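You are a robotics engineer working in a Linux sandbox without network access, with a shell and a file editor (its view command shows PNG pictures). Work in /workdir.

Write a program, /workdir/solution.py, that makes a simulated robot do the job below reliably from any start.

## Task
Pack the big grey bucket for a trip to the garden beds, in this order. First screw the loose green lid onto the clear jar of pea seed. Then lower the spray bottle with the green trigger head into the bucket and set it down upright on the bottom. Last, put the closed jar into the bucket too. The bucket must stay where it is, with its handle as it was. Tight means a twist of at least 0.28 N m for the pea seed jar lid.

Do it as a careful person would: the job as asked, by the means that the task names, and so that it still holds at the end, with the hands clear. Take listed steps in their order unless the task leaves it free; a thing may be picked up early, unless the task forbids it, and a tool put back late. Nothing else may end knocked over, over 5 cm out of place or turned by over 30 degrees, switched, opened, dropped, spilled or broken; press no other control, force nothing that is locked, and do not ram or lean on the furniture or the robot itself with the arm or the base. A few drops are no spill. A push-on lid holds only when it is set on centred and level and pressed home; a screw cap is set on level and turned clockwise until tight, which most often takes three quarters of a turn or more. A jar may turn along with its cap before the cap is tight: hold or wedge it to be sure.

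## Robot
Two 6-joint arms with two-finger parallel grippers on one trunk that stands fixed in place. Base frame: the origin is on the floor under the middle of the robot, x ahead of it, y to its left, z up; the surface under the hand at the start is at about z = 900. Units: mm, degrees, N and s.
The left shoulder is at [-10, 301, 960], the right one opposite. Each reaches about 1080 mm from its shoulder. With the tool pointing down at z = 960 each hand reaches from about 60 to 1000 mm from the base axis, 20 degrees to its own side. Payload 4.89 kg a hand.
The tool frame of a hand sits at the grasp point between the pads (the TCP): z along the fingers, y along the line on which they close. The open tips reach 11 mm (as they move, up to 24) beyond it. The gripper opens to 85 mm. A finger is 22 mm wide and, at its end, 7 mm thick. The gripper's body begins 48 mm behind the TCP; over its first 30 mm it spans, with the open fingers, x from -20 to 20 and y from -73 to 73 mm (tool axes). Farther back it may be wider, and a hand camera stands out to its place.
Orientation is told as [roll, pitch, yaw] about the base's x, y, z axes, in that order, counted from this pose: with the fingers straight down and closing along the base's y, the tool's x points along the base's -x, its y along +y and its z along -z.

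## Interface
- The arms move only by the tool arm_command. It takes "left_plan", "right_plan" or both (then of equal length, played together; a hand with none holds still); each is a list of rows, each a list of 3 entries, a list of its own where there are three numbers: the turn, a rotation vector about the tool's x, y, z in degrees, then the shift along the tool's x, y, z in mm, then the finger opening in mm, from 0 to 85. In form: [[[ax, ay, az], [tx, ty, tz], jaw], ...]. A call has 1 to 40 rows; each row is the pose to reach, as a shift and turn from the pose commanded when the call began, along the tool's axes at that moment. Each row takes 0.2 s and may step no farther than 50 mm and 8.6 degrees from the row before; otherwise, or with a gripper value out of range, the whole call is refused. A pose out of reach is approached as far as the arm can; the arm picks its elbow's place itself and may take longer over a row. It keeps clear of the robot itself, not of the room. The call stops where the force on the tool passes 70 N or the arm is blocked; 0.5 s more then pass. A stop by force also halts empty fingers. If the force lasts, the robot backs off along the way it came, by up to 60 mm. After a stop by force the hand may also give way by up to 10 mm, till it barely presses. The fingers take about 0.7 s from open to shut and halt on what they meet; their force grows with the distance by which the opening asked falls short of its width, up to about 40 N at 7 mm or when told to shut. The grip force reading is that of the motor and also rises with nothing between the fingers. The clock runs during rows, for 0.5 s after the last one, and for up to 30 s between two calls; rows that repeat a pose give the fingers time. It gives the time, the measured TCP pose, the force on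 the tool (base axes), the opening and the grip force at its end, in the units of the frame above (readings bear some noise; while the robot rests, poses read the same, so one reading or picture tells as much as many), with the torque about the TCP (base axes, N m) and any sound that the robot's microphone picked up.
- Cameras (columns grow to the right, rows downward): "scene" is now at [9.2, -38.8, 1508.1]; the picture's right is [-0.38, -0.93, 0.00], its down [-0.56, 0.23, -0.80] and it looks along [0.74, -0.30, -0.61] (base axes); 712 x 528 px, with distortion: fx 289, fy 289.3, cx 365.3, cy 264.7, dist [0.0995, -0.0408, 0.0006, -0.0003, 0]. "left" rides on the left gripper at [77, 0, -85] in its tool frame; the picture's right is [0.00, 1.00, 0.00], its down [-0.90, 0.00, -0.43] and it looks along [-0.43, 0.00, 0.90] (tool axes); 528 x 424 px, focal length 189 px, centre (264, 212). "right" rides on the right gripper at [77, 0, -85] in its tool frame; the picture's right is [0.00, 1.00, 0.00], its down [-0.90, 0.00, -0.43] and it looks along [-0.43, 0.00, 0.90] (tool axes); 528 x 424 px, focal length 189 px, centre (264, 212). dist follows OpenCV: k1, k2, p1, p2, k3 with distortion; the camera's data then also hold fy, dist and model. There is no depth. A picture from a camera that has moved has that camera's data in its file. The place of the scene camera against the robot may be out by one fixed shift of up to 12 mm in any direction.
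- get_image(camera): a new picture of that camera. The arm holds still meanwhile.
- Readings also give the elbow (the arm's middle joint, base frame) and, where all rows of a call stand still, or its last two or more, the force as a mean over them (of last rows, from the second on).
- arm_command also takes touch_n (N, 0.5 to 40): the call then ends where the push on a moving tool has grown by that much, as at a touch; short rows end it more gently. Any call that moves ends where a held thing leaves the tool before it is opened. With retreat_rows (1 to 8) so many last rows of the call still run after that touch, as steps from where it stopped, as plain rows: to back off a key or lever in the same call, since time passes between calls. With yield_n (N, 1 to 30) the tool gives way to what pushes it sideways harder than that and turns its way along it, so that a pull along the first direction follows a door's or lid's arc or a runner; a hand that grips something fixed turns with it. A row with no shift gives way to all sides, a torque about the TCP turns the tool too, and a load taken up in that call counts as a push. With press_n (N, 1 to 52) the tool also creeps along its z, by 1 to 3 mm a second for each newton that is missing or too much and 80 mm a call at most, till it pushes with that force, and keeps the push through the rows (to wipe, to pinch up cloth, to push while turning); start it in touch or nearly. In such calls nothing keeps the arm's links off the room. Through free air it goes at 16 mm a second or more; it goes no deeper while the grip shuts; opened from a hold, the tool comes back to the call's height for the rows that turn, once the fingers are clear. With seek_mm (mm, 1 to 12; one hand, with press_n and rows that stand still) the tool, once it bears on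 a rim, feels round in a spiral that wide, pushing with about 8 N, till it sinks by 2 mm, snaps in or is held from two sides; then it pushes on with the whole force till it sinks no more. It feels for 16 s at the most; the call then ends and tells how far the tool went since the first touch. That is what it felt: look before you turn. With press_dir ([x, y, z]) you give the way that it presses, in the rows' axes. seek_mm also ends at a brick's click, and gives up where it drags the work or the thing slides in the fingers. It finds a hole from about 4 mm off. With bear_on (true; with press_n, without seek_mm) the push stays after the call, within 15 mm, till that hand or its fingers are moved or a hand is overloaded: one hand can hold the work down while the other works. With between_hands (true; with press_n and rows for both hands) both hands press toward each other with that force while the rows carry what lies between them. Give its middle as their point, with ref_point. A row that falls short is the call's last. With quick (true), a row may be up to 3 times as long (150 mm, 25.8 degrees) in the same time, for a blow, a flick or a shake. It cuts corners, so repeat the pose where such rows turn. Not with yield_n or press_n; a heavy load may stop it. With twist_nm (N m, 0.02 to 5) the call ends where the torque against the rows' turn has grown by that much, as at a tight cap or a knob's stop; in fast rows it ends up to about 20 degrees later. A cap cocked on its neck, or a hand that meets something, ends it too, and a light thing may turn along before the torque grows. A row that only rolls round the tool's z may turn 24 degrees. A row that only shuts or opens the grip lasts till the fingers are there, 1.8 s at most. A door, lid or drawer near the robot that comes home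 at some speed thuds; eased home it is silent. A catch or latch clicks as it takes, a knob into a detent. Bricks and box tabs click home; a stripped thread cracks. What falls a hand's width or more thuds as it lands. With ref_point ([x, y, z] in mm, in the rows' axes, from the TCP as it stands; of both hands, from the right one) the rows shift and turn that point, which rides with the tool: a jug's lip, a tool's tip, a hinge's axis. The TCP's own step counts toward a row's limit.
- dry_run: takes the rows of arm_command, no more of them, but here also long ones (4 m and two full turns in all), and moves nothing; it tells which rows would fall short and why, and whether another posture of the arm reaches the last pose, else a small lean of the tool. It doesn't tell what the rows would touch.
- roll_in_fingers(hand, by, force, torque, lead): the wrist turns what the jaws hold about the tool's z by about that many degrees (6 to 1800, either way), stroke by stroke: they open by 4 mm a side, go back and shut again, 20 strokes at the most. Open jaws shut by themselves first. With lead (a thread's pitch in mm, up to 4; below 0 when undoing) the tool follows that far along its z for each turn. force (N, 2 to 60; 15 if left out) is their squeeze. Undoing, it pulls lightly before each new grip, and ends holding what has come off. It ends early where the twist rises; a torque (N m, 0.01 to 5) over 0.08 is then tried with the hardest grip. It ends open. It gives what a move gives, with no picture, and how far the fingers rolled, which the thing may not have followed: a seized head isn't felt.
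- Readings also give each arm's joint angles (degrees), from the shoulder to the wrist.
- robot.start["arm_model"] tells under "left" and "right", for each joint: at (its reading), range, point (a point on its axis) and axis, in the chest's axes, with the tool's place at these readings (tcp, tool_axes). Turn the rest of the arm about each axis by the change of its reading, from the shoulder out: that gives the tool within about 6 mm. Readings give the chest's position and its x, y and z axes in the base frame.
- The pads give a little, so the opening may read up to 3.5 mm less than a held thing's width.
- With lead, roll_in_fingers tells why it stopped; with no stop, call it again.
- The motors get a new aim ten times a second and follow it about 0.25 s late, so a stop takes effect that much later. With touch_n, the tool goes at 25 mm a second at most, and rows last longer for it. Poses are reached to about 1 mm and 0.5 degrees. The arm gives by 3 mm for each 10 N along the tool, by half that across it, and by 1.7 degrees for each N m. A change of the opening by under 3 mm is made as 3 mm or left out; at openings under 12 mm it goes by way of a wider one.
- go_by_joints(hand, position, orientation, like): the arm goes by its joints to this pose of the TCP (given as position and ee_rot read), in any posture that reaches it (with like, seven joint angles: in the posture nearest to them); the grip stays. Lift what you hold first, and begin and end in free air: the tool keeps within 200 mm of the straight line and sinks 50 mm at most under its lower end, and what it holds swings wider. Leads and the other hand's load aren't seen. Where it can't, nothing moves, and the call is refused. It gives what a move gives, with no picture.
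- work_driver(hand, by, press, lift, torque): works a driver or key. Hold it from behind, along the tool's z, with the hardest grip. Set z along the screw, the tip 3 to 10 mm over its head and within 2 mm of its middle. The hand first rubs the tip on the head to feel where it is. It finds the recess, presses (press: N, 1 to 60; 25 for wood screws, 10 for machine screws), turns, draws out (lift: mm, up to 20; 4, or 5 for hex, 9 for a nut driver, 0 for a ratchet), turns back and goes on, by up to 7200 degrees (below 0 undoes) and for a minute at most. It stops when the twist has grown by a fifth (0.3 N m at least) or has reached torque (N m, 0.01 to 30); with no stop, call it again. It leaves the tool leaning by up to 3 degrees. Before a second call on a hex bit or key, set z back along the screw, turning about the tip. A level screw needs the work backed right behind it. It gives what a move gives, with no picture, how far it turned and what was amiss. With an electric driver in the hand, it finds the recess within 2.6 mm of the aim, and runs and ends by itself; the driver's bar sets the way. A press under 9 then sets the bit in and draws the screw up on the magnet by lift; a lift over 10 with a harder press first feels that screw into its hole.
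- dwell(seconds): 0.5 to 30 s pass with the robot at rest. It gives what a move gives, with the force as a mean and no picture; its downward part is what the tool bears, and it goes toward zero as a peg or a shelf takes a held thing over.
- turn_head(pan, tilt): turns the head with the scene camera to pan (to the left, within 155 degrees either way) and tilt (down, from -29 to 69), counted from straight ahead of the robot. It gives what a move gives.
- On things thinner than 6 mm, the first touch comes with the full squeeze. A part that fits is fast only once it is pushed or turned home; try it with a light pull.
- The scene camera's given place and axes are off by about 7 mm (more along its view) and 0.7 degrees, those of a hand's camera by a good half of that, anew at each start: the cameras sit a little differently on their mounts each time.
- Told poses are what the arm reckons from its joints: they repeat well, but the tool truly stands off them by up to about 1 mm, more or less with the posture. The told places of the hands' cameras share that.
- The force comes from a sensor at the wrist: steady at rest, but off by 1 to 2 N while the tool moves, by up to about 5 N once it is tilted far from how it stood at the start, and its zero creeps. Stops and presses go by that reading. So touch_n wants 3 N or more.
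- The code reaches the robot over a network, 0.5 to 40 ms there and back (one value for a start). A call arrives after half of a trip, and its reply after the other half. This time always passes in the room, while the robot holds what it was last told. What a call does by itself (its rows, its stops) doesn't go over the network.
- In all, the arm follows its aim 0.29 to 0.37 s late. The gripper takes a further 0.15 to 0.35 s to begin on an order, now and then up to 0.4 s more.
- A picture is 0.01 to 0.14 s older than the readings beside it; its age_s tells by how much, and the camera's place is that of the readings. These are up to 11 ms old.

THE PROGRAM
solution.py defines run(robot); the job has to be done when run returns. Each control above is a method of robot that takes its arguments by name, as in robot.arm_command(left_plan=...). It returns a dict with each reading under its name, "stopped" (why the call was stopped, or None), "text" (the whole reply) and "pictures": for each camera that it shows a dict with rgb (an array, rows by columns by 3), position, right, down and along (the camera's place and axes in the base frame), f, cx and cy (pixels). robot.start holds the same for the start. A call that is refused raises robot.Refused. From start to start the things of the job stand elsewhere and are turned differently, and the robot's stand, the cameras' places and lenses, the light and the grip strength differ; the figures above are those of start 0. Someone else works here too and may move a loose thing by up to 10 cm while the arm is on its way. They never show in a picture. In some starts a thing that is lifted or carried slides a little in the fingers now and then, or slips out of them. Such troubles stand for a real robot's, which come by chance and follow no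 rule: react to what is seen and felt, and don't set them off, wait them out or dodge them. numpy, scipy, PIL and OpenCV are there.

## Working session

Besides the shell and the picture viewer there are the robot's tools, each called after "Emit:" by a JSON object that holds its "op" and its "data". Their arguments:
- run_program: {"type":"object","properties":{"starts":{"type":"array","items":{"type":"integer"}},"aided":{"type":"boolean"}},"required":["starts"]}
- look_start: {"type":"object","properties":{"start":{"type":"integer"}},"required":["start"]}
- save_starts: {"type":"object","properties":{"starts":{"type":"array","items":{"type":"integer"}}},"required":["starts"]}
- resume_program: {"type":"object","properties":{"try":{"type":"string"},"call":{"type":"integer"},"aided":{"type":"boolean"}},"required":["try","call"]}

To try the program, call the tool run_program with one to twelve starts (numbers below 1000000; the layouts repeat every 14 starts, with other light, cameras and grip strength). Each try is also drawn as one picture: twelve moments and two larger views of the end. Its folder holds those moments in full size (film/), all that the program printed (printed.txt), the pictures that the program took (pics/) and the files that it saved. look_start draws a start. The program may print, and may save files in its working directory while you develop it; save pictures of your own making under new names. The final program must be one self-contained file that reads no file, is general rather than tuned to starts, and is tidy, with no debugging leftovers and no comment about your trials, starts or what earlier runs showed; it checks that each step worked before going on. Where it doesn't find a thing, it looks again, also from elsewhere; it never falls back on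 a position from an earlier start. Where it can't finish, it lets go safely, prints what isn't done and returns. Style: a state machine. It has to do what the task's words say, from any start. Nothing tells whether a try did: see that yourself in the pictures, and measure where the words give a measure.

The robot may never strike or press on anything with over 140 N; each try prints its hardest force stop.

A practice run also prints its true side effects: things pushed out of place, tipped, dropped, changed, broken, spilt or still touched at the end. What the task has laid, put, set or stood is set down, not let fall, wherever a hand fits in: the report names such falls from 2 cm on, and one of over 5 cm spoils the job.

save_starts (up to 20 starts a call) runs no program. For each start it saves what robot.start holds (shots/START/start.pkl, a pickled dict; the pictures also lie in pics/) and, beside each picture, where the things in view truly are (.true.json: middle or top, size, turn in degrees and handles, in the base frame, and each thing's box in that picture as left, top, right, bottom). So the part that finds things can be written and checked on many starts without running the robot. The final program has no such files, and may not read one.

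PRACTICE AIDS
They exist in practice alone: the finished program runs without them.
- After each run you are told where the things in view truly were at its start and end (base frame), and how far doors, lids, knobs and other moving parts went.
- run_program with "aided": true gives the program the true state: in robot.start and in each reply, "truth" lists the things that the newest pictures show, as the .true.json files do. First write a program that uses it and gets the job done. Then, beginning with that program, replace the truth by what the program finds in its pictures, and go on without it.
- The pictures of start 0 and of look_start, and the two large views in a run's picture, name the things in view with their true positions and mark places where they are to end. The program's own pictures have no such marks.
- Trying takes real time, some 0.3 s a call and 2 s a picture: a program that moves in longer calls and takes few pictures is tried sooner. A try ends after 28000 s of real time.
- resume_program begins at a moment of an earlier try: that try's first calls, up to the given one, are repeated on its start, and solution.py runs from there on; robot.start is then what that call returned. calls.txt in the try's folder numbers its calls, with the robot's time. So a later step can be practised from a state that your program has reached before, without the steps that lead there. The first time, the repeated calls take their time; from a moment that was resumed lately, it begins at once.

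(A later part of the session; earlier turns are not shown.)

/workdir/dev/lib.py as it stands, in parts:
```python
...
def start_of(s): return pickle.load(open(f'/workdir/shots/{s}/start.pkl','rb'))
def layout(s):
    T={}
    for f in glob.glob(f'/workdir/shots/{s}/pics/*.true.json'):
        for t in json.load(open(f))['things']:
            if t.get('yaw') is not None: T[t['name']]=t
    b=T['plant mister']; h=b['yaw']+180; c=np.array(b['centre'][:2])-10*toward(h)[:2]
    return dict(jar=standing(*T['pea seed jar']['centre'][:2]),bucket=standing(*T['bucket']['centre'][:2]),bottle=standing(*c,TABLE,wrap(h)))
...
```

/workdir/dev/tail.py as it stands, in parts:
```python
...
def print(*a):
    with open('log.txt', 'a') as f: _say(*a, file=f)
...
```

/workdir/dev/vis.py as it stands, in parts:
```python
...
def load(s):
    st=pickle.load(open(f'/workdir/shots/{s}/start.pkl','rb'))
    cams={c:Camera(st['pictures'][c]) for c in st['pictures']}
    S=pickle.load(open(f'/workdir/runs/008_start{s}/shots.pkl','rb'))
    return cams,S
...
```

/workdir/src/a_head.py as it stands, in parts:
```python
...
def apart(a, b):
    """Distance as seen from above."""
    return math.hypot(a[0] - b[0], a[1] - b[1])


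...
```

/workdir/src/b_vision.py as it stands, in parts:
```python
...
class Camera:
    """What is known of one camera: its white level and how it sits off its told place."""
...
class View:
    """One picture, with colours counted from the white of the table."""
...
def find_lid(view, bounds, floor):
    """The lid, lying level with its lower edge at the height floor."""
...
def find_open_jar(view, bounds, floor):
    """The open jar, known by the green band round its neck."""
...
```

```bash
cd /workdir && cat src/e_hand.py src/f_job.py
```

```text
# ---------------------------------------------------------------------------------------------
# Moving
# ---------------------------------------------------------------------------------------------
def vantage(target, heading, lean, distance):
    """The aim of an empty hand whose camera sees a target from a distance, clear of the fingers."""
    sight = turn(UP, heading) @ turn((0, 1, 0), -lean - 15.0) @ -UP
    axes = place_of(aim(target, heading, lean)).R @ FINGERS_DOWN
    return aim(target - distance * sight - axes @ CAMERA_ON_TOOL, heading, lean)


class Hand:
    """One arm with its gripper and camera. Both hands share the readings and the places of the things."""

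    def __init__(self, robot, side, readings, things):
        self.robot, self.side, self.readings, self.things = robot, side, readings, things
        self.arm, self.camera = Arm(robot.start, side), Camera(robot.start["pictures"][side])
        self.load, self.flipped, self.opening = NO_LOAD, False, 85.0

    def reading(self, name):
        return np.asarray(self.readings[f"{self.side}_{name}"], float)

    @property
    def tool(self):
        axes = Rotation.from_euler("xyz", self.reading("ee_rot"), degrees=True).as_matrix() @ FINGERS_DOWN
        return Place(self.reading("position"), axes)

    @property
    def aim(self):
        return aim_of(self.tool.then(self.load.grip.inverse()))

    @property
    def gap(self):
        return float(self.reading("finger_gap"))

    def room(self, aims, load=None, flipped=None):
        return room_along(self.arm, np.asarray(aims), load or self.load, self.things, max(self.gap, self.opening),
                          self.flipped if flipped is None else flipped)

    def look(self):
        reply = self.robot.get_image(camera=self.side)
        self.readings.update(reply)
        return View(reply["pictures"][self.side], self.camera)

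    def command(self, turns, shifts, **options):
        """Plays rows and tells why they were stopped, if they were."""
        rows = [[list(map(float, w)), list(map(float, d)), self.opening] for w, d in zip(turns, shifts)]
        self.readings.update(self.robot.arm_command(**{f"{self.side}_plan": rows}, **options))
        return self.readings["stopped"]

    def set_fingers(self, opening):
        self.opening = float(opening)
        self.command(np.zeros((3, 3)), np.zeros((3, 3)))

    def follow(self, waypoints, step=30.0, **options):
        """Goes through waypoints by steps of so many mm, and tells why it was stopped, if it was."""
        here, waypoints = self.aim, np.array(waypoints, float)
        waypoints[:, 5] -= 360.0 * round((waypoints[0, 5] - here[5]) / 360.0)
        waypoints = np.r_[[here], waypoints]
        legs = np.diff(waypoints, axis=0)
        turns = np.linalg.norm(legs[:, 3:5], axis=1) + np.abs(legs[:, 5])
        shifts = np.linalg.norm(legs[:, :3], axis=1) + np.radians(turns) * np.linalg.norm(self.load.grip.p)
        counts = np.ceil(np.maximum(shifts / step, turns / 5.0) + 1e-6).astype(int)
        tools = place_of(between(waypoints, counts)[1:]).then(self.load.grip)
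        for first in range(0, len(tools.p), 28):
            rows = np.minimum(np.arange(first, first + 28), len(tools.p) - 1)[:len(tools.p) - first + 1]
            relative = self.tool.inverse().then(Place(tools.p[rows], tools.R[rows]))
            if self.command(Rotation.from_matrix(relative.R).as_rotvec(degrees=True), relative.p, **options):
                return self.readings["stopped"]
            if np.linalg.norm(self.tool.p - tools.p[rows[-1]]) > 8.0:
                raise Trouble(f"the {self.side} arm fell short of its path")
        return None

    def move(self, *waypoints, **options):
        stopped = self.follow(waypoints, **options)
        if stopped:
            raise Trouble(f"the {self.side} arm was stopped: {stopped}")

    def travel(self, *goals):
        """Goes round the things to the first of the goals that has room, else to the roomiest."""
        plans = []
        for goal in goals:
            if self.room([goal])[0] > TIGHT:
                plans.append(plan_travel(self.arm, self.aim, goal, self.load, self.things,
                                         max(self.gap, self.opening), self.flipped))
                if plans[-1].room > ROOMY / 2:
                    break
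        plan = max(plans, key=lambda p: p.room, default=None)
        if plan is None or plan.room < TIGHT:
            raise Trouble(f"the {self.side} arm has no clear way to go")
        for before, waypoint in zip(plan.path, plan.path[1:]):
            if np.abs(waypoint - before).max() > 0.01:
                self.move(before, waypoint, step=25.0 if self.load.name else 40.0)

    def change_posture(self, goal, flipped):
        """Turns the wrist over, high above the table."""
        tool = place_of(goal).then(NO_LOAD.grip)
        angles = Rotation.from_matrix(tool.R @ FINGERS_DOWN).as_euler("xyz", degrees=True)
        self.readings.update(self.robot.go_by_joints(hand=self.side, position=tool.p.tolist(), orientation=angles.tolist(),
                                                     like=self.arm.solve(tool, flipped)[0].tolist()))
        self.flipped = bool(self.reading("joint angles")[5] < 0.0)
        if self.flipped != flipped:
            raise Trouble(f"the {self.side} wrist did not turn over")

    def park(self):
        if self.flipped:
            self.travel(WRIST_TURNED)
            self.change_posture(PARKED[self.side], False)
        else:
            self.travel(PARKED[self.side])


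PARKED = {"left": aim((400.0, 420.0, 1330.0), 0.0), "right": aim((400.0, -450.0, 1330.0), 0.0)}
WRIST_TURNED = aim((540.0, -330.0, 1350.0), 205.0, 89.0, 25.0)


# ---------------------------------------------------------------------------------------------
# The job
# ---------------------------------------------------------------------------------------------
GRIP_WIDTH = {"lid": 57.0, "jar": 57.0, "bottle": 24.0}
HELD_SHAPE = {"lid": LID_SHAPE, "bottle": HEAD_SHAPE,
              "jar": [part + (JAR_CLOSED_HEIGHT - LID_HEIGHT) * UP for part in LID_SHAPE]}
LID_SEATED, TIGHT_TWIST = TABLE + 94.5, 0.38


class Job:
    """The state machine. Each state is a method that returns the name of the next."""

    def __init__(self, robot):
        self.robot, self.readings, self.things = robot, dict(robot.start), {}
        self.left, self.right = (Hand(robot, side, self.readings, self.things) for side in ("left", "right"))
        self.scene = Camera(robot.start["pictures"]["scene"])
        self.closed, self.plan, self.carrier = False, None, None

    # ----- finding the things -----
    def find(self, name, view, floor=TABLE):
        finder = {"bucket": find_bucket, "bottle": find_bottle, "lid": find_lid,
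                  "jar": find_closed_jar if self.closed else find_open_jar}[name]
        return finder(view, region(self.things[name].p if name in self.things else None), floor)

    def search(self, names):
        """Looks over the table with the head's camera."""
        for pan, tilt in ((-10, 38), (-30, 42), (15, 45)):
            self.robot.turn_head(pan=pan, tilt=tilt)
            view = View(self.robot.get_image(camera="scene")["pictures"]["scene"], self.scene)
            for name in names:
                sighting = name not in self.things and self.find(name, view)
                if sighting:
                    self.things[name] = sighting.place
            if all(name in self.things for name in names):
                return
        raise Trouble("not found: " + ", ".join(name for name in names if name not in self.things))

    def vantages(self, hand, name, turned):
        place = self.things[name]
        height, leans, distance = {"lid": (8, (0, 15), 200), "jar": (95, (0, 15), 200),
                                   "bottle": (HEAD_MIDDLE, (20, 35), 190), "bucket": (BUCKET_HEIGHT, (30, 45), 310)}[name]
        return [vantage(place.p + height * UP, hand.arm.bearing(place.p) + turned + aside, lean, distance + farther)
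                for farther in (0, 70) for aside in (0, 25, -25) for lean in leans]

    def locate(self, hand, name, turned=0.0):
        """Measures a thing from close by with a hand's camera, following it if it was moved."""
        for aside in (0.0, 0.0, 30.0, -30.0):
            expected = self.things[name]
            hand.travel(*self.vantages(hand, name, turned + aside))
            sighting = self.find(name, hand.look(), expected.p[2])
            if sighting:
                self.things[name] = sighting.place
                if apart(sighting.place.p, expected.p) < 40.0:
                    return sighting
        raise Trouble(f"the {name} is not to be seen")

    # ----- handling -----
    def take(self, hand, load, opening):
        """Grips a standing thing. False if it had to be measured anew."""
        name = load.name
        tool = self.things[name].then(load.grip)
        back = 60.0 * tool.R[:, 2]
        hand.travel(aim_of(Place(tool.p - back, tool.R @ FINGERS_DOWN)))
        hand.set_fingers(opening)
        sighting = self.find(name, hand.look())
        if not sighting:
            raise Trouble(f"the {name} is no longer under the hand")
        moved = apart(sighting.place.p, self.things[name].p)
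        self.things[name] = sighting.place
        if moved > 10.0:
            raise Trouble(f"the {name} has been moved")
        tool = sighting.place.then(load.grip)
        goal = aim_of(Place(tool.p, tool.R @ FINGERS_DOWN))
        hand.move(goal - np.r_[back / 2, 0, 0, 0], goal, step=5.0, touch_n=8.0)
        hand.set_fingers(0.0)
        if abs(hand.gap - GRIP_WIDTH[name]) > 4.0:
            raise Trouble(f"the fingers missed the {name}")
        hand.load = load
        self.check_load(hand)
        hand.move(raised(hand.aim, 30.0), step=8.0)
        self.check_load(hand)

    def check_load(self, hand, view=None):
        """Makes sure that a hand still has its load, and notes how the load sits in the fingers."""
        name, grip = hand.load
        if abs(hand.gap - GRIP_WIDTH[name]) > 6.0:
            raise Trouble(f"the {name} slipped out of the fingers")
        view = view or hand.look()
        sighting = find_in_hand(view, hand.tool, grip, HELD_SHAPE[name], BETWEEN_PADS)
        NOTE("in hand", name, hand, sighting)
        if name == "lid" and sighting.support > 0.5:
            hand.load = Load(name, sighting.place)

    def stow(self, hand):
        """Carries the load to the bucket, stands it on the floor and withdraws."""
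        name = hand.load.name
        hand.travel(self.plan.path[0])
        view = hand.look()
        self.check_load(hand, view)
        NOTE("bucket", self.find("bucket", view))
        path = self.plan.path
        hand.move(*path[:-1], step=5.0, touch_n=10.0)
        if not hand.follow([raised(path[-1], -15.0)], step=2.0, touch_n=4.0):
            raise Trouble(f"the {name} did not meet the bucket's floor")
        NOTE("touch", hand.aim, hand.reading("wrist_force"))
        self.things[name] = standing(*hand.aim[:2], TABLE + BUCKET_FLOOR, hand.aim[5])
        hand.set_fingers(RELEASE_OPENING[name])
        hand.move(*path[-2::-1], step=12.0)
        hand.load = NO_LOAD

    # ----- states -----
    def survey(self):
        self.left.park()
        self.right.park()
        self.search(("bucket", "bottle", "jar", "lid"))
        return "calibrate_cameras"

    def calibrate_cameras(self):
        for hand in (self.right, self.left):
            sightings = [self.locate(hand, "jar", turned) for turned in (0.0, 100.0, -100.0)]
            calibrate(hand.camera, [sightings])
            last = sightings[-1]
            self.things["jar"] = last.view.adjust(last.edges, last.place, SLIDING, 4.0)
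            if hand is self.right:
                self.locate(hand, "bucket")
                self.locate(hand, "bottle")
                hand.park()
        return "take_lid"

    def take_lid(self):
        hand = self.left
        self.locate(hand, "lid")
        loads = [Load("lid", grip_at(21.0 + 2.5, heading)) for heading in (0, -20, 20, -40, 40, -60, 60, -80, 80)]
        above = aim_of(self.things["lid"]) + np.outer((10, 40, 70), (0, 0, 1, 0, 0, 0))
        self.take(hand, max(loads, key=lambda load: min(hand.room(above, load).min(), 20.0)), 78.0)
        hand.move(raised(hand.aim, 70.0), step=15.0)
        return "hold_jar"

    def hold_jar(self):
        hand = self.right
        jar = self.things.pop("jar")

        def approach(heading):
            return np.array([aim(at_height(jar.p - back * toward(heading), TABLE + up), heading + 180.0, 89.0, heading)
                             for back, up in ((100, 150), (70, 59), (0, 59))])

        heading = max((30, 40, 20, 50, 10, 60, 0, 70, 80),
                      key=lambda h: min(hand.room(raised(between(approach(h), (3, 3)), 10.0), flipped=True).min(), 35.0))
        self.things["jar"] = jar
        hand.change_posture(WRIST_TURNED, True)
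        hand.travel(approach(heading)[0])
        sighting = self.find("jar", hand.look())
        if not sighting:
            raise Trouble("the jar is no longer in front of the hand")
        moved = apart(sighting.place.p, jar.p)
        jar = self.things["jar"] = sighting.place
        if moved > 15.0:
            raise Trouble("the jar has been moved")
        hand.move(approach(heading)[1], step=20.0)
        hand.move(approach(heading)[2], step=5.0, touch_n=6.0)
        hand.set_fingers(0.0)
        if abs(hand.gap - 2.0 * JAR_RADIUS) > 4.0:
            raise Trouble("the fingers missed the jar")
        return "seat_lid"

    def stroke(self):
        """The headings between which the left hand can turn the lid clockwise without meeting anything."""
        hand, jar = self.left, self.things["jar"]
        above = aim(at_height(jar.p, LID_SEATED), hand.aim[5])
        wrist = hand.arm.solve(place_of(above).then(hand.load.grip), False)[0][6]
        headings = above[5] - wrist + np.arange(165.0, -166.0, -5.0)
        tools = place_of(aim(above[:3], headings[:, None])).then(hand.load.grip)
        others = {name: self.things[name] for name in ("bucket", "bottle")}
        clear = hand.arm.room(tools, others, hand.gap)[:, 0] > 12.0
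        runs = [list(group) for free, group in itertools.groupby(zip(clear, headings), key=lambda pair: pair[0]) if free]
        longest = max(runs, key=len, default=[])
        if len(longest) < 6:
            raise Trouble("there is no room to turn the lid")
        return longest[0][1], longest[-1][1]

    def seat_lid(self):
        hand = self.left
        heading = self.stroke()[0]
        hand.travel(aim(at_height(self.things["jar"].p, LID_SEATED + 55.0), heading))
        view = hand.look()
        self.check_load(hand, view)
        sighting = self.find("jar", view)
        if not sighting:
            raise Trouble("the jar is not under the lid")
        self.things["jar"] = sighting.place
        seat = aim(at_height(sighting.place.p, LID_SEATED), heading)
        hand.move(raised(seat, 20.0), step=10.0)
        self.check_load(hand)
        hand.move(raised(seat, 15.0), step=10.0)
        touched = hand.follow([raised(seat, -8.0)], step=2.0, touch_n=4.0)
        NOTE("seat", touched, hand.aim, hand.reading("wrist_force"))
        if not touched or hand.aim[2] > LID_SEATED + 4.0:
            raise Trouble("the lid did not go over the jar's neck")
        return "screw_lid"

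    def screw_lid(self):
        hand = self.left
        first, last = self.stroke()
        rest, height, turned, used = hand.reading("wrist_torque")[2], hand.tool.p[2], 0.0, 0.0
        while turned < 900.0:
            twist = rest - hand.reading("wrist_torque")[2]
            NOTE("twist", turned, twist, hand.aim[2], hand.tool.p[2] - height, self.right.reading("wrist_torque")[2])
            if twist > TIGHT_TWIST:
                break
            if used > first - last - 10.0:
                hand.set_fingers(RELEASE_OPENING["lid"])
                here = hand.aim
                hand.move(here, here + (0, 0, 0, 0, 0, used))
                hand.set_fingers(0.0)
                used = 0.0
            before, tool = hand.aim, hand.tool
            axis, count = -UP @ tool.R, int(min(first - last - used, 90.0) // 5.0)
            hand.command(np.outer(5.0 * np.arange(1, count + 1), axis), np.zeros((count, 3)),
                         ref_point=tool.local(before[:3]).tolist(), press_dir=axis.tolist(), press_n=6.0,
                         twist_nm=float(np.clip(TIGHT_TWIST + 0.04 - twist, 0.1, TIGHT_TWIST)))
            step = wrap(before[5] - hand.aim[5])
            turned, used = turned + step, used + step
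        self.closed = True
        return "leave_jar"

    def leave_jar(self):
        self.left.set_fingers(RELEASE_OPENING["lid"])
        self.left.move(raised(self.left.aim, 60.0), step=15.0)
        self.left.load = NO_LOAD
        del self.things["lid"]
        self.left.park()
        hand = self.right
        hand.set_fingers(85.0)
        back = hand.aim - np.r_[at_height(70.0 * hand.tool.R[:, 2], 0.0), 0, 0, 0]
        hand.move(back, raised(back, 100.0), step=15.0)
        hand.park()
        return "take_bottle"

    def take_bottle(self):
        hand = self.carrier = self.right
        self.locate(hand, "bucket")
        self.locate(hand, "bottle")
        bottle = self.things["bottle"]
        across = wrap(2.0 * (bottle.heading + 90.0 - hand.arm.bearing(bottle.p))) / 2.0
        self.locate(hand, "bottle", np.clip(across, -55.0, 55.0))
        self.plan = max((plan_head_grip(hand.arm, self.things, side, camera) for side in (0, 180) for camera in (0, 180)),
                        key=lambda plan: plan.room)
        NOTE("plan", self.plan.room, self.plan.path[0], aim_of(Place(self.plan.load.grip.p, self.plan.load.grip.R @ FINGERS_DOWN)))
        self.take(hand, self.plan.load, 60.0)
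        return "stow_bottle"

    def stow_bottle(self):
        self.stow(self.right)
        self.right.set_fingers(85.0)
        self.locate(self.right, "bottle")
        return "take_jar"

    def take_jar(self):
        load = Load("jar", grip_at(104.0))
        plans = {hand: plan_lowering(hand.arm, load, self.things) for hand in (self.right, self.left)}
        hand = self.carrier = max(plans, key=lambda h: plans[h].room + (2.0 if h is self.right else 0.0))
        self.plan = plans[hand]
        NOTE("plan", hand.side, self.plan.room, self.plan.path[0])
        if hand is self.left:
            self.right.park()
        self.locate(hand, "jar")
        jar = self.things["jar"]
        bearing = hand.arm.bearing(jar.p)
        heading = max(bearing + np.array([0, 30, -30, 60, -60, 90, -90]),
                      key=lambda h: min(hand.room(between(np.array([aim(jar.p, h), aim(jar.p + 90.0 * UP, h)]), (3,)), load).min(), ROOMY))
        self.take(hand, Load("jar", grip_at(104.0, heading)), 78.0)
        hand.load = load
        return "stow_jar"

    def stow_jar(self):
        self.stow(self.carrier)
        self.carrier.set_fingers(85.0)
        view = self.carrier.look()
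        NOTE("end", self.find("jar", view, TABLE + BUCKET_FLOOR), self.find("bottle", view, TABLE + BUCKET_FLOOR))
        self.carrier.park()
        return "done"

    def run(self):
        state = "survey"
        while state != "done":
            NOTE("state", state, self)
            state = getattr(self, state)()
        NOTE("state", state, self)


def run(robot):
    Job(robot).run()
```

```bash
cd /workdir && cat dev/build.sh dev/tail.py dev/lib.py dev/stub.py dev/both.sh dev/mont.py; ls runs
```

```text
#!/bin/bash
cd /workdir; if [ "$1" = dev ]; then cat src/*.py dev/tail.py > solution.py; else cat src/*.py > solution.py; fi; python3 -c "import ast;ast.parse(open('/workdir/solution.py').read())"; wc -l solution.py


# ===== development harness =====
import pickle, traceback
np.set_printoptions(suppress=True, linewidth=220, precision=1)
_NAMES = {'pea seed jar': 'jar', 'pea seed jar lid': 'lid', 'plant mister': 'bottle', 'bucket': 'bucket'}
_say = print
def print(*a):
    with open('log.txt', 'a') as f: _say(*a, file=f)
class _Spy:
    def __init__(s, robot):
        s._r = robot; s.start = robot.start; s.Refused = robot.Refused; s.truth = {}; s.shots = []; s.n = 0; s.state = ''; s.job = None; s.last = dict(robot.start)
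        s._take(robot.start)
    def _take(s, rep):
        s.last.update(rep); s.fresh = set()
        for t in rep.get('truth') or []:
            if isinstance(t, dict) and t.get('yaw') is not None and t['name'] in _NAMES: s.truth[_NAMES[t['name']]] = t; s.fresh.add(_NAMES[t['name']])
    def __getattr__(s, name):
        f = getattr(s._r, name)
        def g(**kw):
            rep = f(**kw); s.n += 1; s._take(rep)
            if name == 'get_image':
                pic = dict(rep['pictures'][kw['camera']]); j = s.job
                hand = {'left': j.left, 'right': j.right}.get(kw['camera'])
                cam = hand.camera if hand else j.scene
                pic.update(cam=kw['camera'], state=s.state, n=s.n, truth={k: s.truth[k] for k in s.fresh}, offset=cam.offset.copy(), white=cam.white.copy(),
                           things={k: tuple(v) for k, v in j.things.items()}, readings={k: v for k, v in s.last.items() if k.startswith(('left_', 'right_'))},
                           load=hand and (hand.load.name, tuple(hand.load.grip)))
                s.shots.append(pic)
            else:
                known = ('time_s','left_','right_','chest','head pan','left joints','right joints')
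                extra = [l[:200] for l in rep['text'].split('\n') if l.strip() and not l.startswith(known)]
                extra = [l[:100] for l in extra]
                if extra: print('   #%d' % s.n, name, extra)
            return rep
        return g
def _true(name):
    t = _S.truth.get(name)
    if not t: return None
    c = np.array(t['centre'], float); h = t['yaw']
    if name == 'bottle': h = wrap(h + 180); c = c - 10 * toward(h)
    return np.r_[c[:2], t['foot_top_z'][0], h, t['tilt']]
def _fmt(x):
    if isinstance(x, Sighting): return f'<{aim_of(x.place)} sup {x.support:.2f}>'
    if isinstance(x, (float, np.floating)): return f'{x:.2f}'
    if isinstance(x, str): return x[:60]
    return str(x)
def NOTE(tag, *a):
    if tag == 'state':
        _S.state = a[0]
        print(f'== {a[0]} #{_S.n} t={_S.last.get("time_s")}')
    elif tag == 'in hand':
        name, hand, s = a
        seen = aim_of(hand.tool.then(s.place.inverse()))
        print(f'   [{len(_S.shots)-1}] in hand {name} gap {hand.gap} F {hand.reading("finger_force")} {hand.reading("wrist_force")} believed {hand.aim} seen {seen} sup {s.support:.2f} true {_true(name)}')
    else: print('  ', tag, *map(_fmt, a))
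_find = Job.find
def _spied_find(self, name, view, *a, **k):
    s = _find(self, name, view, *a, **k); t = _true(name)
    if s is None: print(f'   [{len(_S.shots)-1}] {name} NOT FOUND true {t}')
    else: print(f'   [{len(_S.shots)-1}] {name} {np.r_[s.place.p[:2], s.place.heading]} sup {s.support:.2f}', '' if t is None else f'err {np.r_[s.place.p[:2] - t[:2], wrap(s.place.heading - t[3]) if name == "bottle" else 0]}')
    return s
Job.find = _spied_find
def run(robot):
    global _S
    _S = _Spy(robot); job = _S.job = Job(_S)
    try: job.run()
    except Exception: print(traceback.format_exc()[-900:]); _say(_S.state, traceback.format_exc()[-150:])
    pickle.dump(_S.shots, open('shots.pkl', 'wb'))
import sys,pickle,json,time,glob; sys.path.insert(0,'/workdir/dev')
from mont import mont
for _f in sorted(glob.glob('/workdir/src/*.py')): exec(compile(open(_f).read(),_f,'exec'))
np.set_printoptions(suppress=True,linewidth=200,precision=1)
def start_of(s): return pickle.load(open(f'/workdir/shots/{s}/start.pkl','rb'))
def layout(s):
    T={}
    for f in glob.glob(f'/workdir/shots/{s}/pics/*.true.json'):
        for t in json.load(open(f))['things']:
            if t.get('yaw') is not None: T[t['name']]=t
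    b=T['plant mister']; h=b['yaw']+180; c=np.array(b['centre'][:2])-10*toward(h)[:2]
    return dict(jar=standing(*T['pea seed jar']['centre'][:2]),bucket=standing(*T['bucket']['centre'][:2]),bottle=standing(*c,TABLE,wrap(h)))
def viewof(p):
    c=Camera.__new__(Camera); c.offset=p['offset']; c.white=p['white']; return View(p,c)
def toolof(p):
    r=p['readings']; h=p['cam']
    return Place(np.array(r[h+'_position']),Rotation.from_euler('xyz',r[h+'_ee_rot'],degrees=True).as_matrix()@FINGERS_DOWN)
def shots(run): return pickle.load(open(f'/workdir/runs/{run}/shots.pkl','rb'))
def true_bottle(t):
    h=t['yaw']+180; c=np.array(t['centre'])-10*toward(h); return standing(c[0],c[1],t['foot_top_z'][0],h)
def crop(v,shape,place,edges=None,size=260,half=None,gain=200):
    o=v.outline(shape,place); c=(o.pixels.min(0)+o.pixels.max(0))/2; half=half or max(20,np.ptp(o.pixels,axis=0).max()*0.75); k=size/(2*half)
    M=np.array([[k,0,size/2-k*c[0]],[0,k,size/2-k*c[1]]])
    im=cv2.warpAffine((np.clip(v.rgb[...,::-1]*gain,0,255)).astype(np.uint8),M,(size,size),flags=cv2.INTER_CUBIC)
    for q in o.pixels: cv2.circle(im,tuple(np.round(M@[*q,1]).astype(int)),0,(255,0,255),-1)
    if edges is not None:
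        for q in edges.pixels: cv2.circle(im,tuple(np.round(M@[*q,1]).astype(int)),0,(0,255,255),-1)
    return im
"""Kinematic stand-in for the robot with perfect sight: checks the planning only."""
exec(open('/workdir/dev/lib.py').read())
import traceback
LIDS={5:(600,230)}
class Refused(Exception): pass
class Fake:
    Refused=Refused
    def __init__(s,start,T):
        s.start=start; s.T=T; s.n=0; s.t=0; s.job=None; s.worst={}
        s.arm={h:Arm(start,h) for h in ('left','right')}; s.flip=dict(left=False,right=False); s.gap=dict(left=85.,right=85.)
        s.tool={h:Place(np.array(start[h+'_position']),Rotation.from_euler('xyz',start[h+'_ee_rot'],degrees=True).as_matrix()@FINGERS_DOWN) for h in s.arm}
        s.held=dict(left=None,right=None); s.twist=0; s.turned=0
    def rep(s,stopped=None):
        r=dict(stopped=stopped,text='',pictures=s.start['pictures']); s.n+=1
        for h,t in s.tool.items():
            r[h+'_position']=t.p.tolist(); r[h+'_ee_rot']=Rotation.from_matrix(t.R@FINGERS_DOWN).as_euler('xyz',degrees=True).tolist()
            r[h+'_finger_gap']=s.gap[h]; r[h+'_joint angles']=s.arm[h].solve(t,s.flip[h])[0].tolist()
            r[h+'_wrist_torque']=[0,0,s.twist*(1 if h=='right' else -1)]; r[h+'_wrist_force']=[0,0,0]
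        return r
    def get_image(s,camera): return s.rep()
    def turn_head(s,**k): return s.rep()
    def go_by_joints(s,hand,position,orientation,like):
        s.tool[hand]=Place(np.array(position),Rotation.from_euler('xyz',orientation,degrees=True).as_matrix()@FINGERS_DOWN); s.flip[hand]=like[5]<0; return s.rep()
    def arm_command(s,left_plan=None,right_plan=None,**k):
        h='left' if left_plan else 'right'; rows=left_plan or right_plan; t0=s.tool[h]; assert len(rows)<=40
        pw=np.zeros(3); pd=np.zeros(3); q0=s.arm[h].solve(t0,s.flip[h])[0]
        for w,d,g in rows:
            assert np.linalg.norm(np.subtract(d,pd))<=50 and np.linalg.norm(np.subtract(w,pw))<=8.6,(w,pw,d,pd); pw,pd=w,d; s.t+=0.2
            t=t0.then(Place(np.array(d),turn(w,1.0))); q,spare,_=s.arm[h].solve(t,s.flip[h])
            if spare<0 or abs(q[6])>175 or abs(q[6]-q0[6])>90: return s.rep()
            q0=q; s.tool[h]=t
            if s.held[h]:
                name,grip=s.held[h]; s.T[name]=t.then(grip.inverse())
                if 'twist_nm' in k:
                    s.turned+=5; s.tool[h]=Place(t.p-UP*0.06,t.R); t0=Place(t0.p-UP*0.06,t0.R)
                    if s.turned>=265: s.twist=0.5; s.T['lid']=standing(*s.T['jar'].p[:2],991.6); return s.rep('the torque grew')
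                elif 'touch_n' in k:
                    floor=994.5 if name=='lid' and apart(s.T['lid'].p,s.T['jar'].p)<30 else 904 if apart(s.T[name].p,s.T['bucket'].p)<100 else 900
                    if s.T[name].p[2]<floor+0.5: return s.rep('touch')
            if g>0: s.gap[h]=g; s.held[h]=None
            elif s.gap[h] not in (57.,24.,67.6):
                name=min([n for n in s.T if n!='bucket'],key=lambda n:apart(s.T[n].p,t.p)+(0 if n!='lid' else 5 if h=='right' or s.twist else -5))
                if s.flip[h]: s.gap[h]=67.6
                else: s.gap[h]=24. if name=='bottle' else 57.; s.held[h]=(name,s.T[name].inverse().then(t))
                if name=='jar' and not s.flip[h]: s.T.pop('lid',None)
        return s.rep()
def NOTE(tag,*a):
    if tag=='state': F.state=a[0]
    if tag=='plan': F.plans.append([round(float(x),1) if isinstance(x,float) else x for x in a if not isinstance(x,np.ndarray)])
    if VERBOSE and tag not in('in hand','twist'): print('  ',tag,*[x for x in a if not isinstance(x,Job)])
def _find(self,name,view,*a,**k):
    P=F.T[name]; return Sighting(standing(*P.p,P.heading if name=='bottle' else 0),1.0,view,None)
Job.find=_find
View.__init__=lambda s,p,c: None
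View.adjust=lambda s,e,p,f,k: p
View.fit=lambda s,sh,g,*a: Sighting(g,1.0,s,None)
Camera.__init__=lambda s,p: None
def calibrate(*a): pass
def find_in_hand(view,tool,grip,*a): return Sighting(grip,1.0,view,None)
def trial(s,jitter=0,seed=0,verbose=False):
    global F,VERBOSE; VERBOSE=verbose
    T=layout(s); T['lid']=standing(*LIDS.get(s%14,(600,180))); rng=np.random.default_rng(seed*100+s); what=''
    if jitter:
        R=dict(jar=34,lid=29,bottle=57,bucket=150)
        while True:
            n=rng.choice(['jar','bottle','lid','jar','bottle','bucket'][:5+(jitter>1)]); d=rng.uniform(50,100)*toward(rng.uniform(0,360)); p=T[n].p+d
            if p[0]>385 and all(apart(p,T[m].p)>R[n]+R[m]+25 for m in T if m!=n): break
        T[n]=standing(*p,T[n].heading+rng.uniform(-40,40)); what=f'{n} {p[:2]}'
    F=Fake(start_of(s),T); F.plans=[]; job=Job(F); t=time.time()
    try: job.run(); res=''
    except Exception: res=F.state+' '+' '.join(l.strip() for l in traceback.format_exc().split('\n')[-14:] if l.startswith(('    self','    hand','Trouble','Ass','    sight')))[-260:] if not verbose else traceback.format_exc()
    print(s,seed,what,'calls',F.n,'cpu',round(time.time()-t),F.plans,res,flush=True)
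if __name__=='__main__':
    if len(sys.argv)>4: trial(*map(int,sys.argv[1:4]),True)
    else:
        for seed in range(int(sys.argv[3])):
            for s in range(int(sys.argv[1]),14,2): trial(s,int(sys.argv[2]),seed)
#!/bin/bash
cd /workdir; (OMP_NUM_THREADS=1 python3 dev/stub.py 0 $1 $2 > /tmp/o0 2>&1 & OMP_NUM_THREADS=1 python3 dev/stub.py 1 $1 $2 > /tmp/o1 2>&1; wait); cat /tmp/o0 /tmp/o1
import sys,cv2,numpy as np,pickle
def mont(ims,cols=3,out='/tmp/a.png',scale=1):
    h=max(i.shape[0] for i in ims); w=max(i.shape[1] for i in ims)
    ims=[cv2.copyMakeBorder(i,0,h-i.shape[0],0,w-i.shape[1],cv2.BORDER_CONSTANT) for i in ims]
    while len(ims)%cols: ims.append(np.zeros_like(ims[0]))
    m=np.vstack([np.hstack(ims[i:i+cols]) for i in range(0,len(ims),cols)])
    if scale!=1: m=cv2.resize(m,None,fx=scale,fy=scale,interpolation=cv2.INTER_CUBIC if scale>1 else cv2.INTER_AREA)
    cv2.imwrite(out,m)
if __name__=='__main__':
    S=pickle.load(open(sys.argv[1]+'/shots.pkl','rb'))
    idx=[int(a) for a in sys.argv[2].split(',')]
    mont([S[i]['rgb'][...,::-1] for i in idx],int(sys.argv[3]) if len(sys.argv)>3 else 3,scale=float(sys.argv[4]) if len(sys.argv)>4 else 1)
002_start3
003_start3
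004_start4
005_start3
008_start1
008_start14
008_start18
008_start33
008_start44
008_start48
008_start53
008_start8
009_start3
010_start3
011_start0
011_start1
011_start2
011_start5
011_start7
011_start8
012_start0
```

```bash
cd /workdir && cat > /tmp/l.py <<'E'
exec(open('/workdir/dev/lib.py').read())
for s in range(14):
    T=layout(s); out={}
    for ss in (s,s+14,s+28,s+42):
        for f in glob.glob(f'/workdir/shots/{ss}/pics/*.true.json'):
            for t in json.load(open(f))['things']:
                if t['name'] not in ('plant mister','bucket','pea seed jar'): out.setdefault(t['name'],set()).add(tuple(np.round((t.get('centre') or t.get('top'))[:2]).astype(int).tolist()))
    print(s,{k:v.p[:2] for k,v in T.items()},'h',round(T['bottle'].heading),'jar-bucket',round(apart(T['jar'].p,T['bucket'].p)),out)
E
python3 /tmp/l.py; cat runs/011_start1/log.txt | cut -c1-230 | head -60
```

```text
0 {'jar': array([421.,  -9.]), 'bucket': array([ 801., -117.]), 'bottle': array([ 845.2, -476.9])} h 136 jar-bucket 395 {}
1 {'jar': array([413., -43.]), 'bucket': array([834.,  75.]), 'bottle': array([ 569.2, -319.3])} h -103 jar-bucket 437 {'plant mister trigger': {(560, -360)}}
2 {'jar': array([637.,  13.]), 'bucket': array([ 850., -191.]), 'bottle': array([ 615.3, -263.2])} h -80 jar-bucket 295 {'plant mister trigger': {(622, -304)}, 'bucket handle': {(717, -191)}}
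3 {'jar': array([ 530., -154.]), 'bucket': array([768., -79.]), 'bottle': array([ 685.4, -328.7])} h 104 jar-bucket 250 {'plant mister trigger': {(676, -289)}}
4 {'jar': array([400., -33.]), 'bucket': array([ 779., -114.]), 'bottle': array([ 762.8, -577.6])} h 106 jar-bucket 388 {}
5 {'jar': array([557., 127.]), 'bucket': array([774.,   2.]), 'bottle': array([ 513.4, -347.3])} h 69 jar-bucket 250 {'plant mister trigger': {(528, -308)}}
6 {'jar': array([488.,  49.]), 'bucket': array([763.,  18.]), 'bottle': array([ 508.4, -270.3])} h -130 jar-bucket 277 {'plant mister trigger': {(482, -302)}}
7 {'jar': array([540., -66.]), 'bucket': array([782., -72.]), 'bottle': array([ 746.2, -466.9])} h 157 jar-bucket 242 {'bucket handle': {(650, -63), (650, -62)}}
8 {'jar': array([388., -61.]), 'bucket': array([841., -50.]), 'bottle': array([ 652.3, -410.4])} h 48 jar-bucket 453 {'bucket handle': {(708, -50)}}
9 {'jar': array([ 522., -118.]), 'bucket': array([774., -88.]), 'bottle': array([ 860.7, -525.5])} h -58 jar-bucket 254 {}
10 {'jar': array([452., -11.]), 'bucket': array([739.,  56.]), 'bottle': array([ 505.7, -349.6])} h 34 jar-bucket 295 {'bucket handle': {(607, 40), (607, 41)}, 'plant mister trigger': {(540, -327)}}
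11 {'jar': array([434., -73.]), 'bucket': array([679., -87.]), 'bottle': array([ 769.1, -439.8])} h 79 jar-bucket 245 {}
12 {'jar': array([551., -90.]), 'bucket': array([808., -42.]), 'bottle': array([ 631. , -497.2])} h 179 jar-bucket 261 {'plant mister trigger': {(589, -496)}}
13 {'jar': array([484.,  15.]), 'bucket': array([778.,  45.]), 'bottle': array([ 597.7, -403.8])} h 51 jar-bucket 296 {'plant mister trigger': {(624, -372)}}
== survey #0 t=0.0
   [0] bucket [785.6  55.7   0. ] sup 0.88 err [-48.4 -19.3   0. ]
   [0] bottle [ 550.6 -325.9 -101.8] sup 0.98 err [-18.6  -6.6   1.2]
   [0] jar [399.1 -56.    0. ] sup 0.82 err [-13.9 -13.    0. ]
   [0] lid [579.3 161.3   0. ] sup 1.00 
== calibrate_cameras #4 t=6.1
   [1] jar [411.6 -41.8   0. ] sup 1.00 err [-1.4  1.2  0. ]
   [2] jar [411.9 -44.3   0. ] sup 1.00 err [-1.1 -1.3  0. ]
   [3] jar [413.8 -42.1   0. ] sup 1.00 err [0.8 0.9 0. ]
   [4] bucket [831.6  72.5   0. ] sup 0.81 err [-2.4 -2.5  0. ]
   [5] bucket [829.4  72.    0. ] sup 0.70 err [-4.6 -3.   0. ]
   [6] bottle [ 569.2 -320.1 -102.6] sup 0.94 err [-0.  -0.9  0.4]
   [7] jar [415.1 -39.6   0. ] sup 1.00 err [2.1 3.4 0. ]
   [8] jar [409.7 -39.    0. ] sup 1.00 err [-3.3  4.   0. ]
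   [9] jar [413.3 -45.1   0. ] sup 1.00 err [ 0.3 -2.1  0. ]
== take_lid #32 t=68.7
   [10] lid [598.4 181.3   0. ] sup 0.96 err [-1.6  1.3  0. ]
   [11] lid [598.6 181.    0. ] sup 0.83 err [-1.4  1.   0. ]
   [12] in hand lid gap 57.7 F 34.4 [0.3 0.  0.1] believed [598.4 181.  900.2  -0.2  -0.1  -0.1] seen [598.5 181.2 901.   -0.2   0.3  -0.1] sup 0.84 true [600. 179. 900. -90.   0.]
   [13] in hand lid gap 57.7 F 34.3 [ 0.1 -0.2 -0.4] believed [599.1 181.1 930.7  -0.1   0.3  -0.1] seen [598.7 180.9 930.5  -0.1   1.   -0.1] sup 0.89 true [600. 179. 930. -90.   0.]
== hold_jar #43 t=89.0
   [14] jar [412.3 -42.8   0. ] sup 1.00 err [-0.7  0.2  0. ]
== seat_lid #49 t=103.6
   [15] in hand lid gap 57.0 F 32.0 [ 0.7  0.  -0.4] believed [ 412.5  -42.7 1049.4    0.2   -0.1  125.3] seen [ 410.8  -41.6 1051.4    0.6    0.2  125.3] sup 0.84 true [ 411.  -43. 1049.   45.    1.]
   [15] jar [412.  -40.3   0. ] sup 0.65 err [-1.   1.7  0. ]
   [16] in hand lid gap 57.0 F 32.3 [ 0.  -0.2  0.1] believed [ 412.3  -40.1 1013.9   -0.2   -0.2  125.5] seen [ 412.8  -41.1 1014.6   -0.9   -0.6  125.5] sup 0.68 true [ 412.  -41. 1012.   45.    0.]
   #55 arm_command ['stopped in row 4 (left hand): the force on the tool changed by as much as was asked; the commanded p']
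   seat stopped in row 4 (left hand): the force on the tool changed  [ 411.7  -41.  1005.9    0.     0.   125.2] [0.2 0.  0.7]
Traceback (most recent call last):
  File "solution.py", line 1185, in run
    try: job.run()
         ~~~~~~~^^
  File "solution.py", line 1113, in run
    state = getattr(self, state)()
  File "solution.py", line 1024, in seat_lid
    raise Trouble("the lid did not go over the jar's neck")
<run_path>.Trouble: the lid did not go over the jar's neck
```

```bash
cd /workdir && cat > /tmp/l.py <<'E'
exec(open('/workdir/dev/lib.py').read())
for s in range(14):
    T=layout(s); r=[]
    for ss in (s,s+14,s+28,s+42):
        st=start_of(ss); p=st['pictures']['scene']; v=View(p,Camera(p)); l=find_lid(v,TABLE_TOP,TABLE); j=find_open_jar(v,TABLE_TOP,TABLE)
        if l: r.append(l.place.p[:2]-(j.place.p[:2]-T['jar'].p[:2] if j else 0))
    print(s,np.array(r).round().tolist(), T['bucket'].p)
E
python3 /tmp/l.py; cat shots/10/pics/000_scene.true.json | head -c 1500
```

```text
0 [[601.0, 176.0], [601.0, 183.0], [598.0, 179.0], [595.0, 176.0]] [ 801. -117.  900.]
1 [[593.0, 175.0], [604.0, 181.0], [601.0, 183.0], [603.0, 182.0]] [834.  75. 900.]
2 [[650.0, 228.0], [654.0, 230.0], [651.0, 227.0], [648.0, 233.0]] [ 850. -191.  900.]
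3 [[601.0, 185.0], [596.0, 183.0], [595.0, 175.0], [603.0, 184.0]] [768. -79. 900.]
4 [[608.0, 235.0], [596.0, 225.0], [600.0, 225.0], [603.0, 232.0]] [ 779. -114.  900.]
5 [[601.0, 231.0], [601.0, 230.0], [598.0, 230.0], [601.0, 231.0]] [774.   2. 900.]
6 [[599.0, 283.0], [605.0, 283.0], [603.0, 281.0], [598.0, 281.0]] [763.  18. 900.]
7 [[653.0, 289.0], [649.0, 279.0], [658.0, 285.0], [656.0, 283.0]] [782. -72. 900.]
8 [[597.0, 175.0], [597.0, 177.0], [599.0, 186.0], [605.0, 183.0]] [841. -50. 900.]
9 [[544.0, 238.0], [550.0, 231.0], [549.0, 241.0], [545.0, 231.0]] [774. -88. 900.]
10 [[554.0, 285.0], [549.0, 283.0], [554.0, 291.0], [554.0, 284.0]] [739.  56. 900.]
11 [[559.0, 237.0], [554.0, 232.0], [551.0, 233.0], [552.0, 237.0]] [679. -87. 900.]
12 [[601.0, 187.0], [596.0, 182.0], [597.0, 182.0], [601.0, 185.0]] [808. -42. 900.]
13 [[552.0, 279.0], [546.0, 276.0], [549.0, 283.0], [551.0, 278.0]] [778.  45. 900.]
{"time_s": 0.0, "things": [{"name": "pea seed jar", "centre": [452.0, -11.0, 951.0], "size": [68.0, 68.0, 103.0], "yaw": 100.0, "tilt": 0, "foot_top_z": [900.0, 1003.0], "box": [341, 340, 373, 394]}, {"name": "plant mister", "centre": [514.0, -344.0, 1012.0], "size": [94.0, 74.0, 225.0], "yaw": -146.0, "tilt": 0, "foot_top_z": [900.0, 1125.0], "box": [479, 270, 541, 368]}, {"name": "bucket", "centre": [739.0, 56.0, 1032.0], "size": [280.0, 276.0, 265.0], "yaw": -83.0, "tilt": 0, "foot_top_z": [900.0, 1165.0], "box": [269, 199, 381, 323]}, {"name": "bucket handle", "centre": [607.0, 41.0, 1138.0], "handles": [[594.0, 39.0, 1137.0]], "moves": "turns", "axis": [0.12, -0.99, 0.0], "pivot": [739.0, 56.0, 1145.0], "now": 93.0, "shut_open": [93.0, -93.0], "box": [268, 222, 383, 266]}, {"name": "plant mister trigger", "centre": [540.0, -327.0, 1078.0], "handles": [[543.0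, -325.0, 1074.0]], "moves": "turns", "axis": [-0.56, 0.83, 0.0], "pivot": [539.0, -327.0, 1103.0], "now": -0.0, "shut_open": [0.0, 20.0], "box": [491, 282, 501, 299]}]}
```

Emit:
{"op": "look_start", "data": {"start": 10}}

```text
time_s: 0.0
left_position: [362.8, 137.8, 1356.0]
left_ee_rot: [0.0, 0.0, 0.0]
left_wrist_force: [0.0, 0.0, 0.0]
left_wrist_torque: [0.0, 0.0, 0.0]
left_finger_gap: 85.2
left_finger_force: 0.0
left_joint angles: [24.1, -4.9, 0.0, 61.7, 56.8, 90.0, 24.1]
left_elbow: [24.0, 429.0, 1383.0]
right_position: [342.4, -182.5, 1391.1]
right_ee_rot: [0.1, 0.0, 0.0]
right_wrist_force: [0.0, 0.0, 0.0]
right_wrist_torque: [0.0, 0.0, 0.0]
right_finger_gap: 85.2
right_finger_force: 0.0
right_joint angles: [18.7, -7.7, 0.0, 57.7, 50.1, 89.9, 18.7]
right_elbow: [3.9, -432.0, 1380.8]
chest position: [-0.0, 0.2, 960.0]
chest axes: [[1.0, 0.0, 0.0], [0.0, 1.0, 0.0], [0.0, 0.0, 1.0]]
head pan, tilt: [-3.6, 33.8]
pictures: runs/013_start10/pics/000_scene.png, runs/013_start10/pics/000_right.png, runs/013_start10/pics/000_left.png
```

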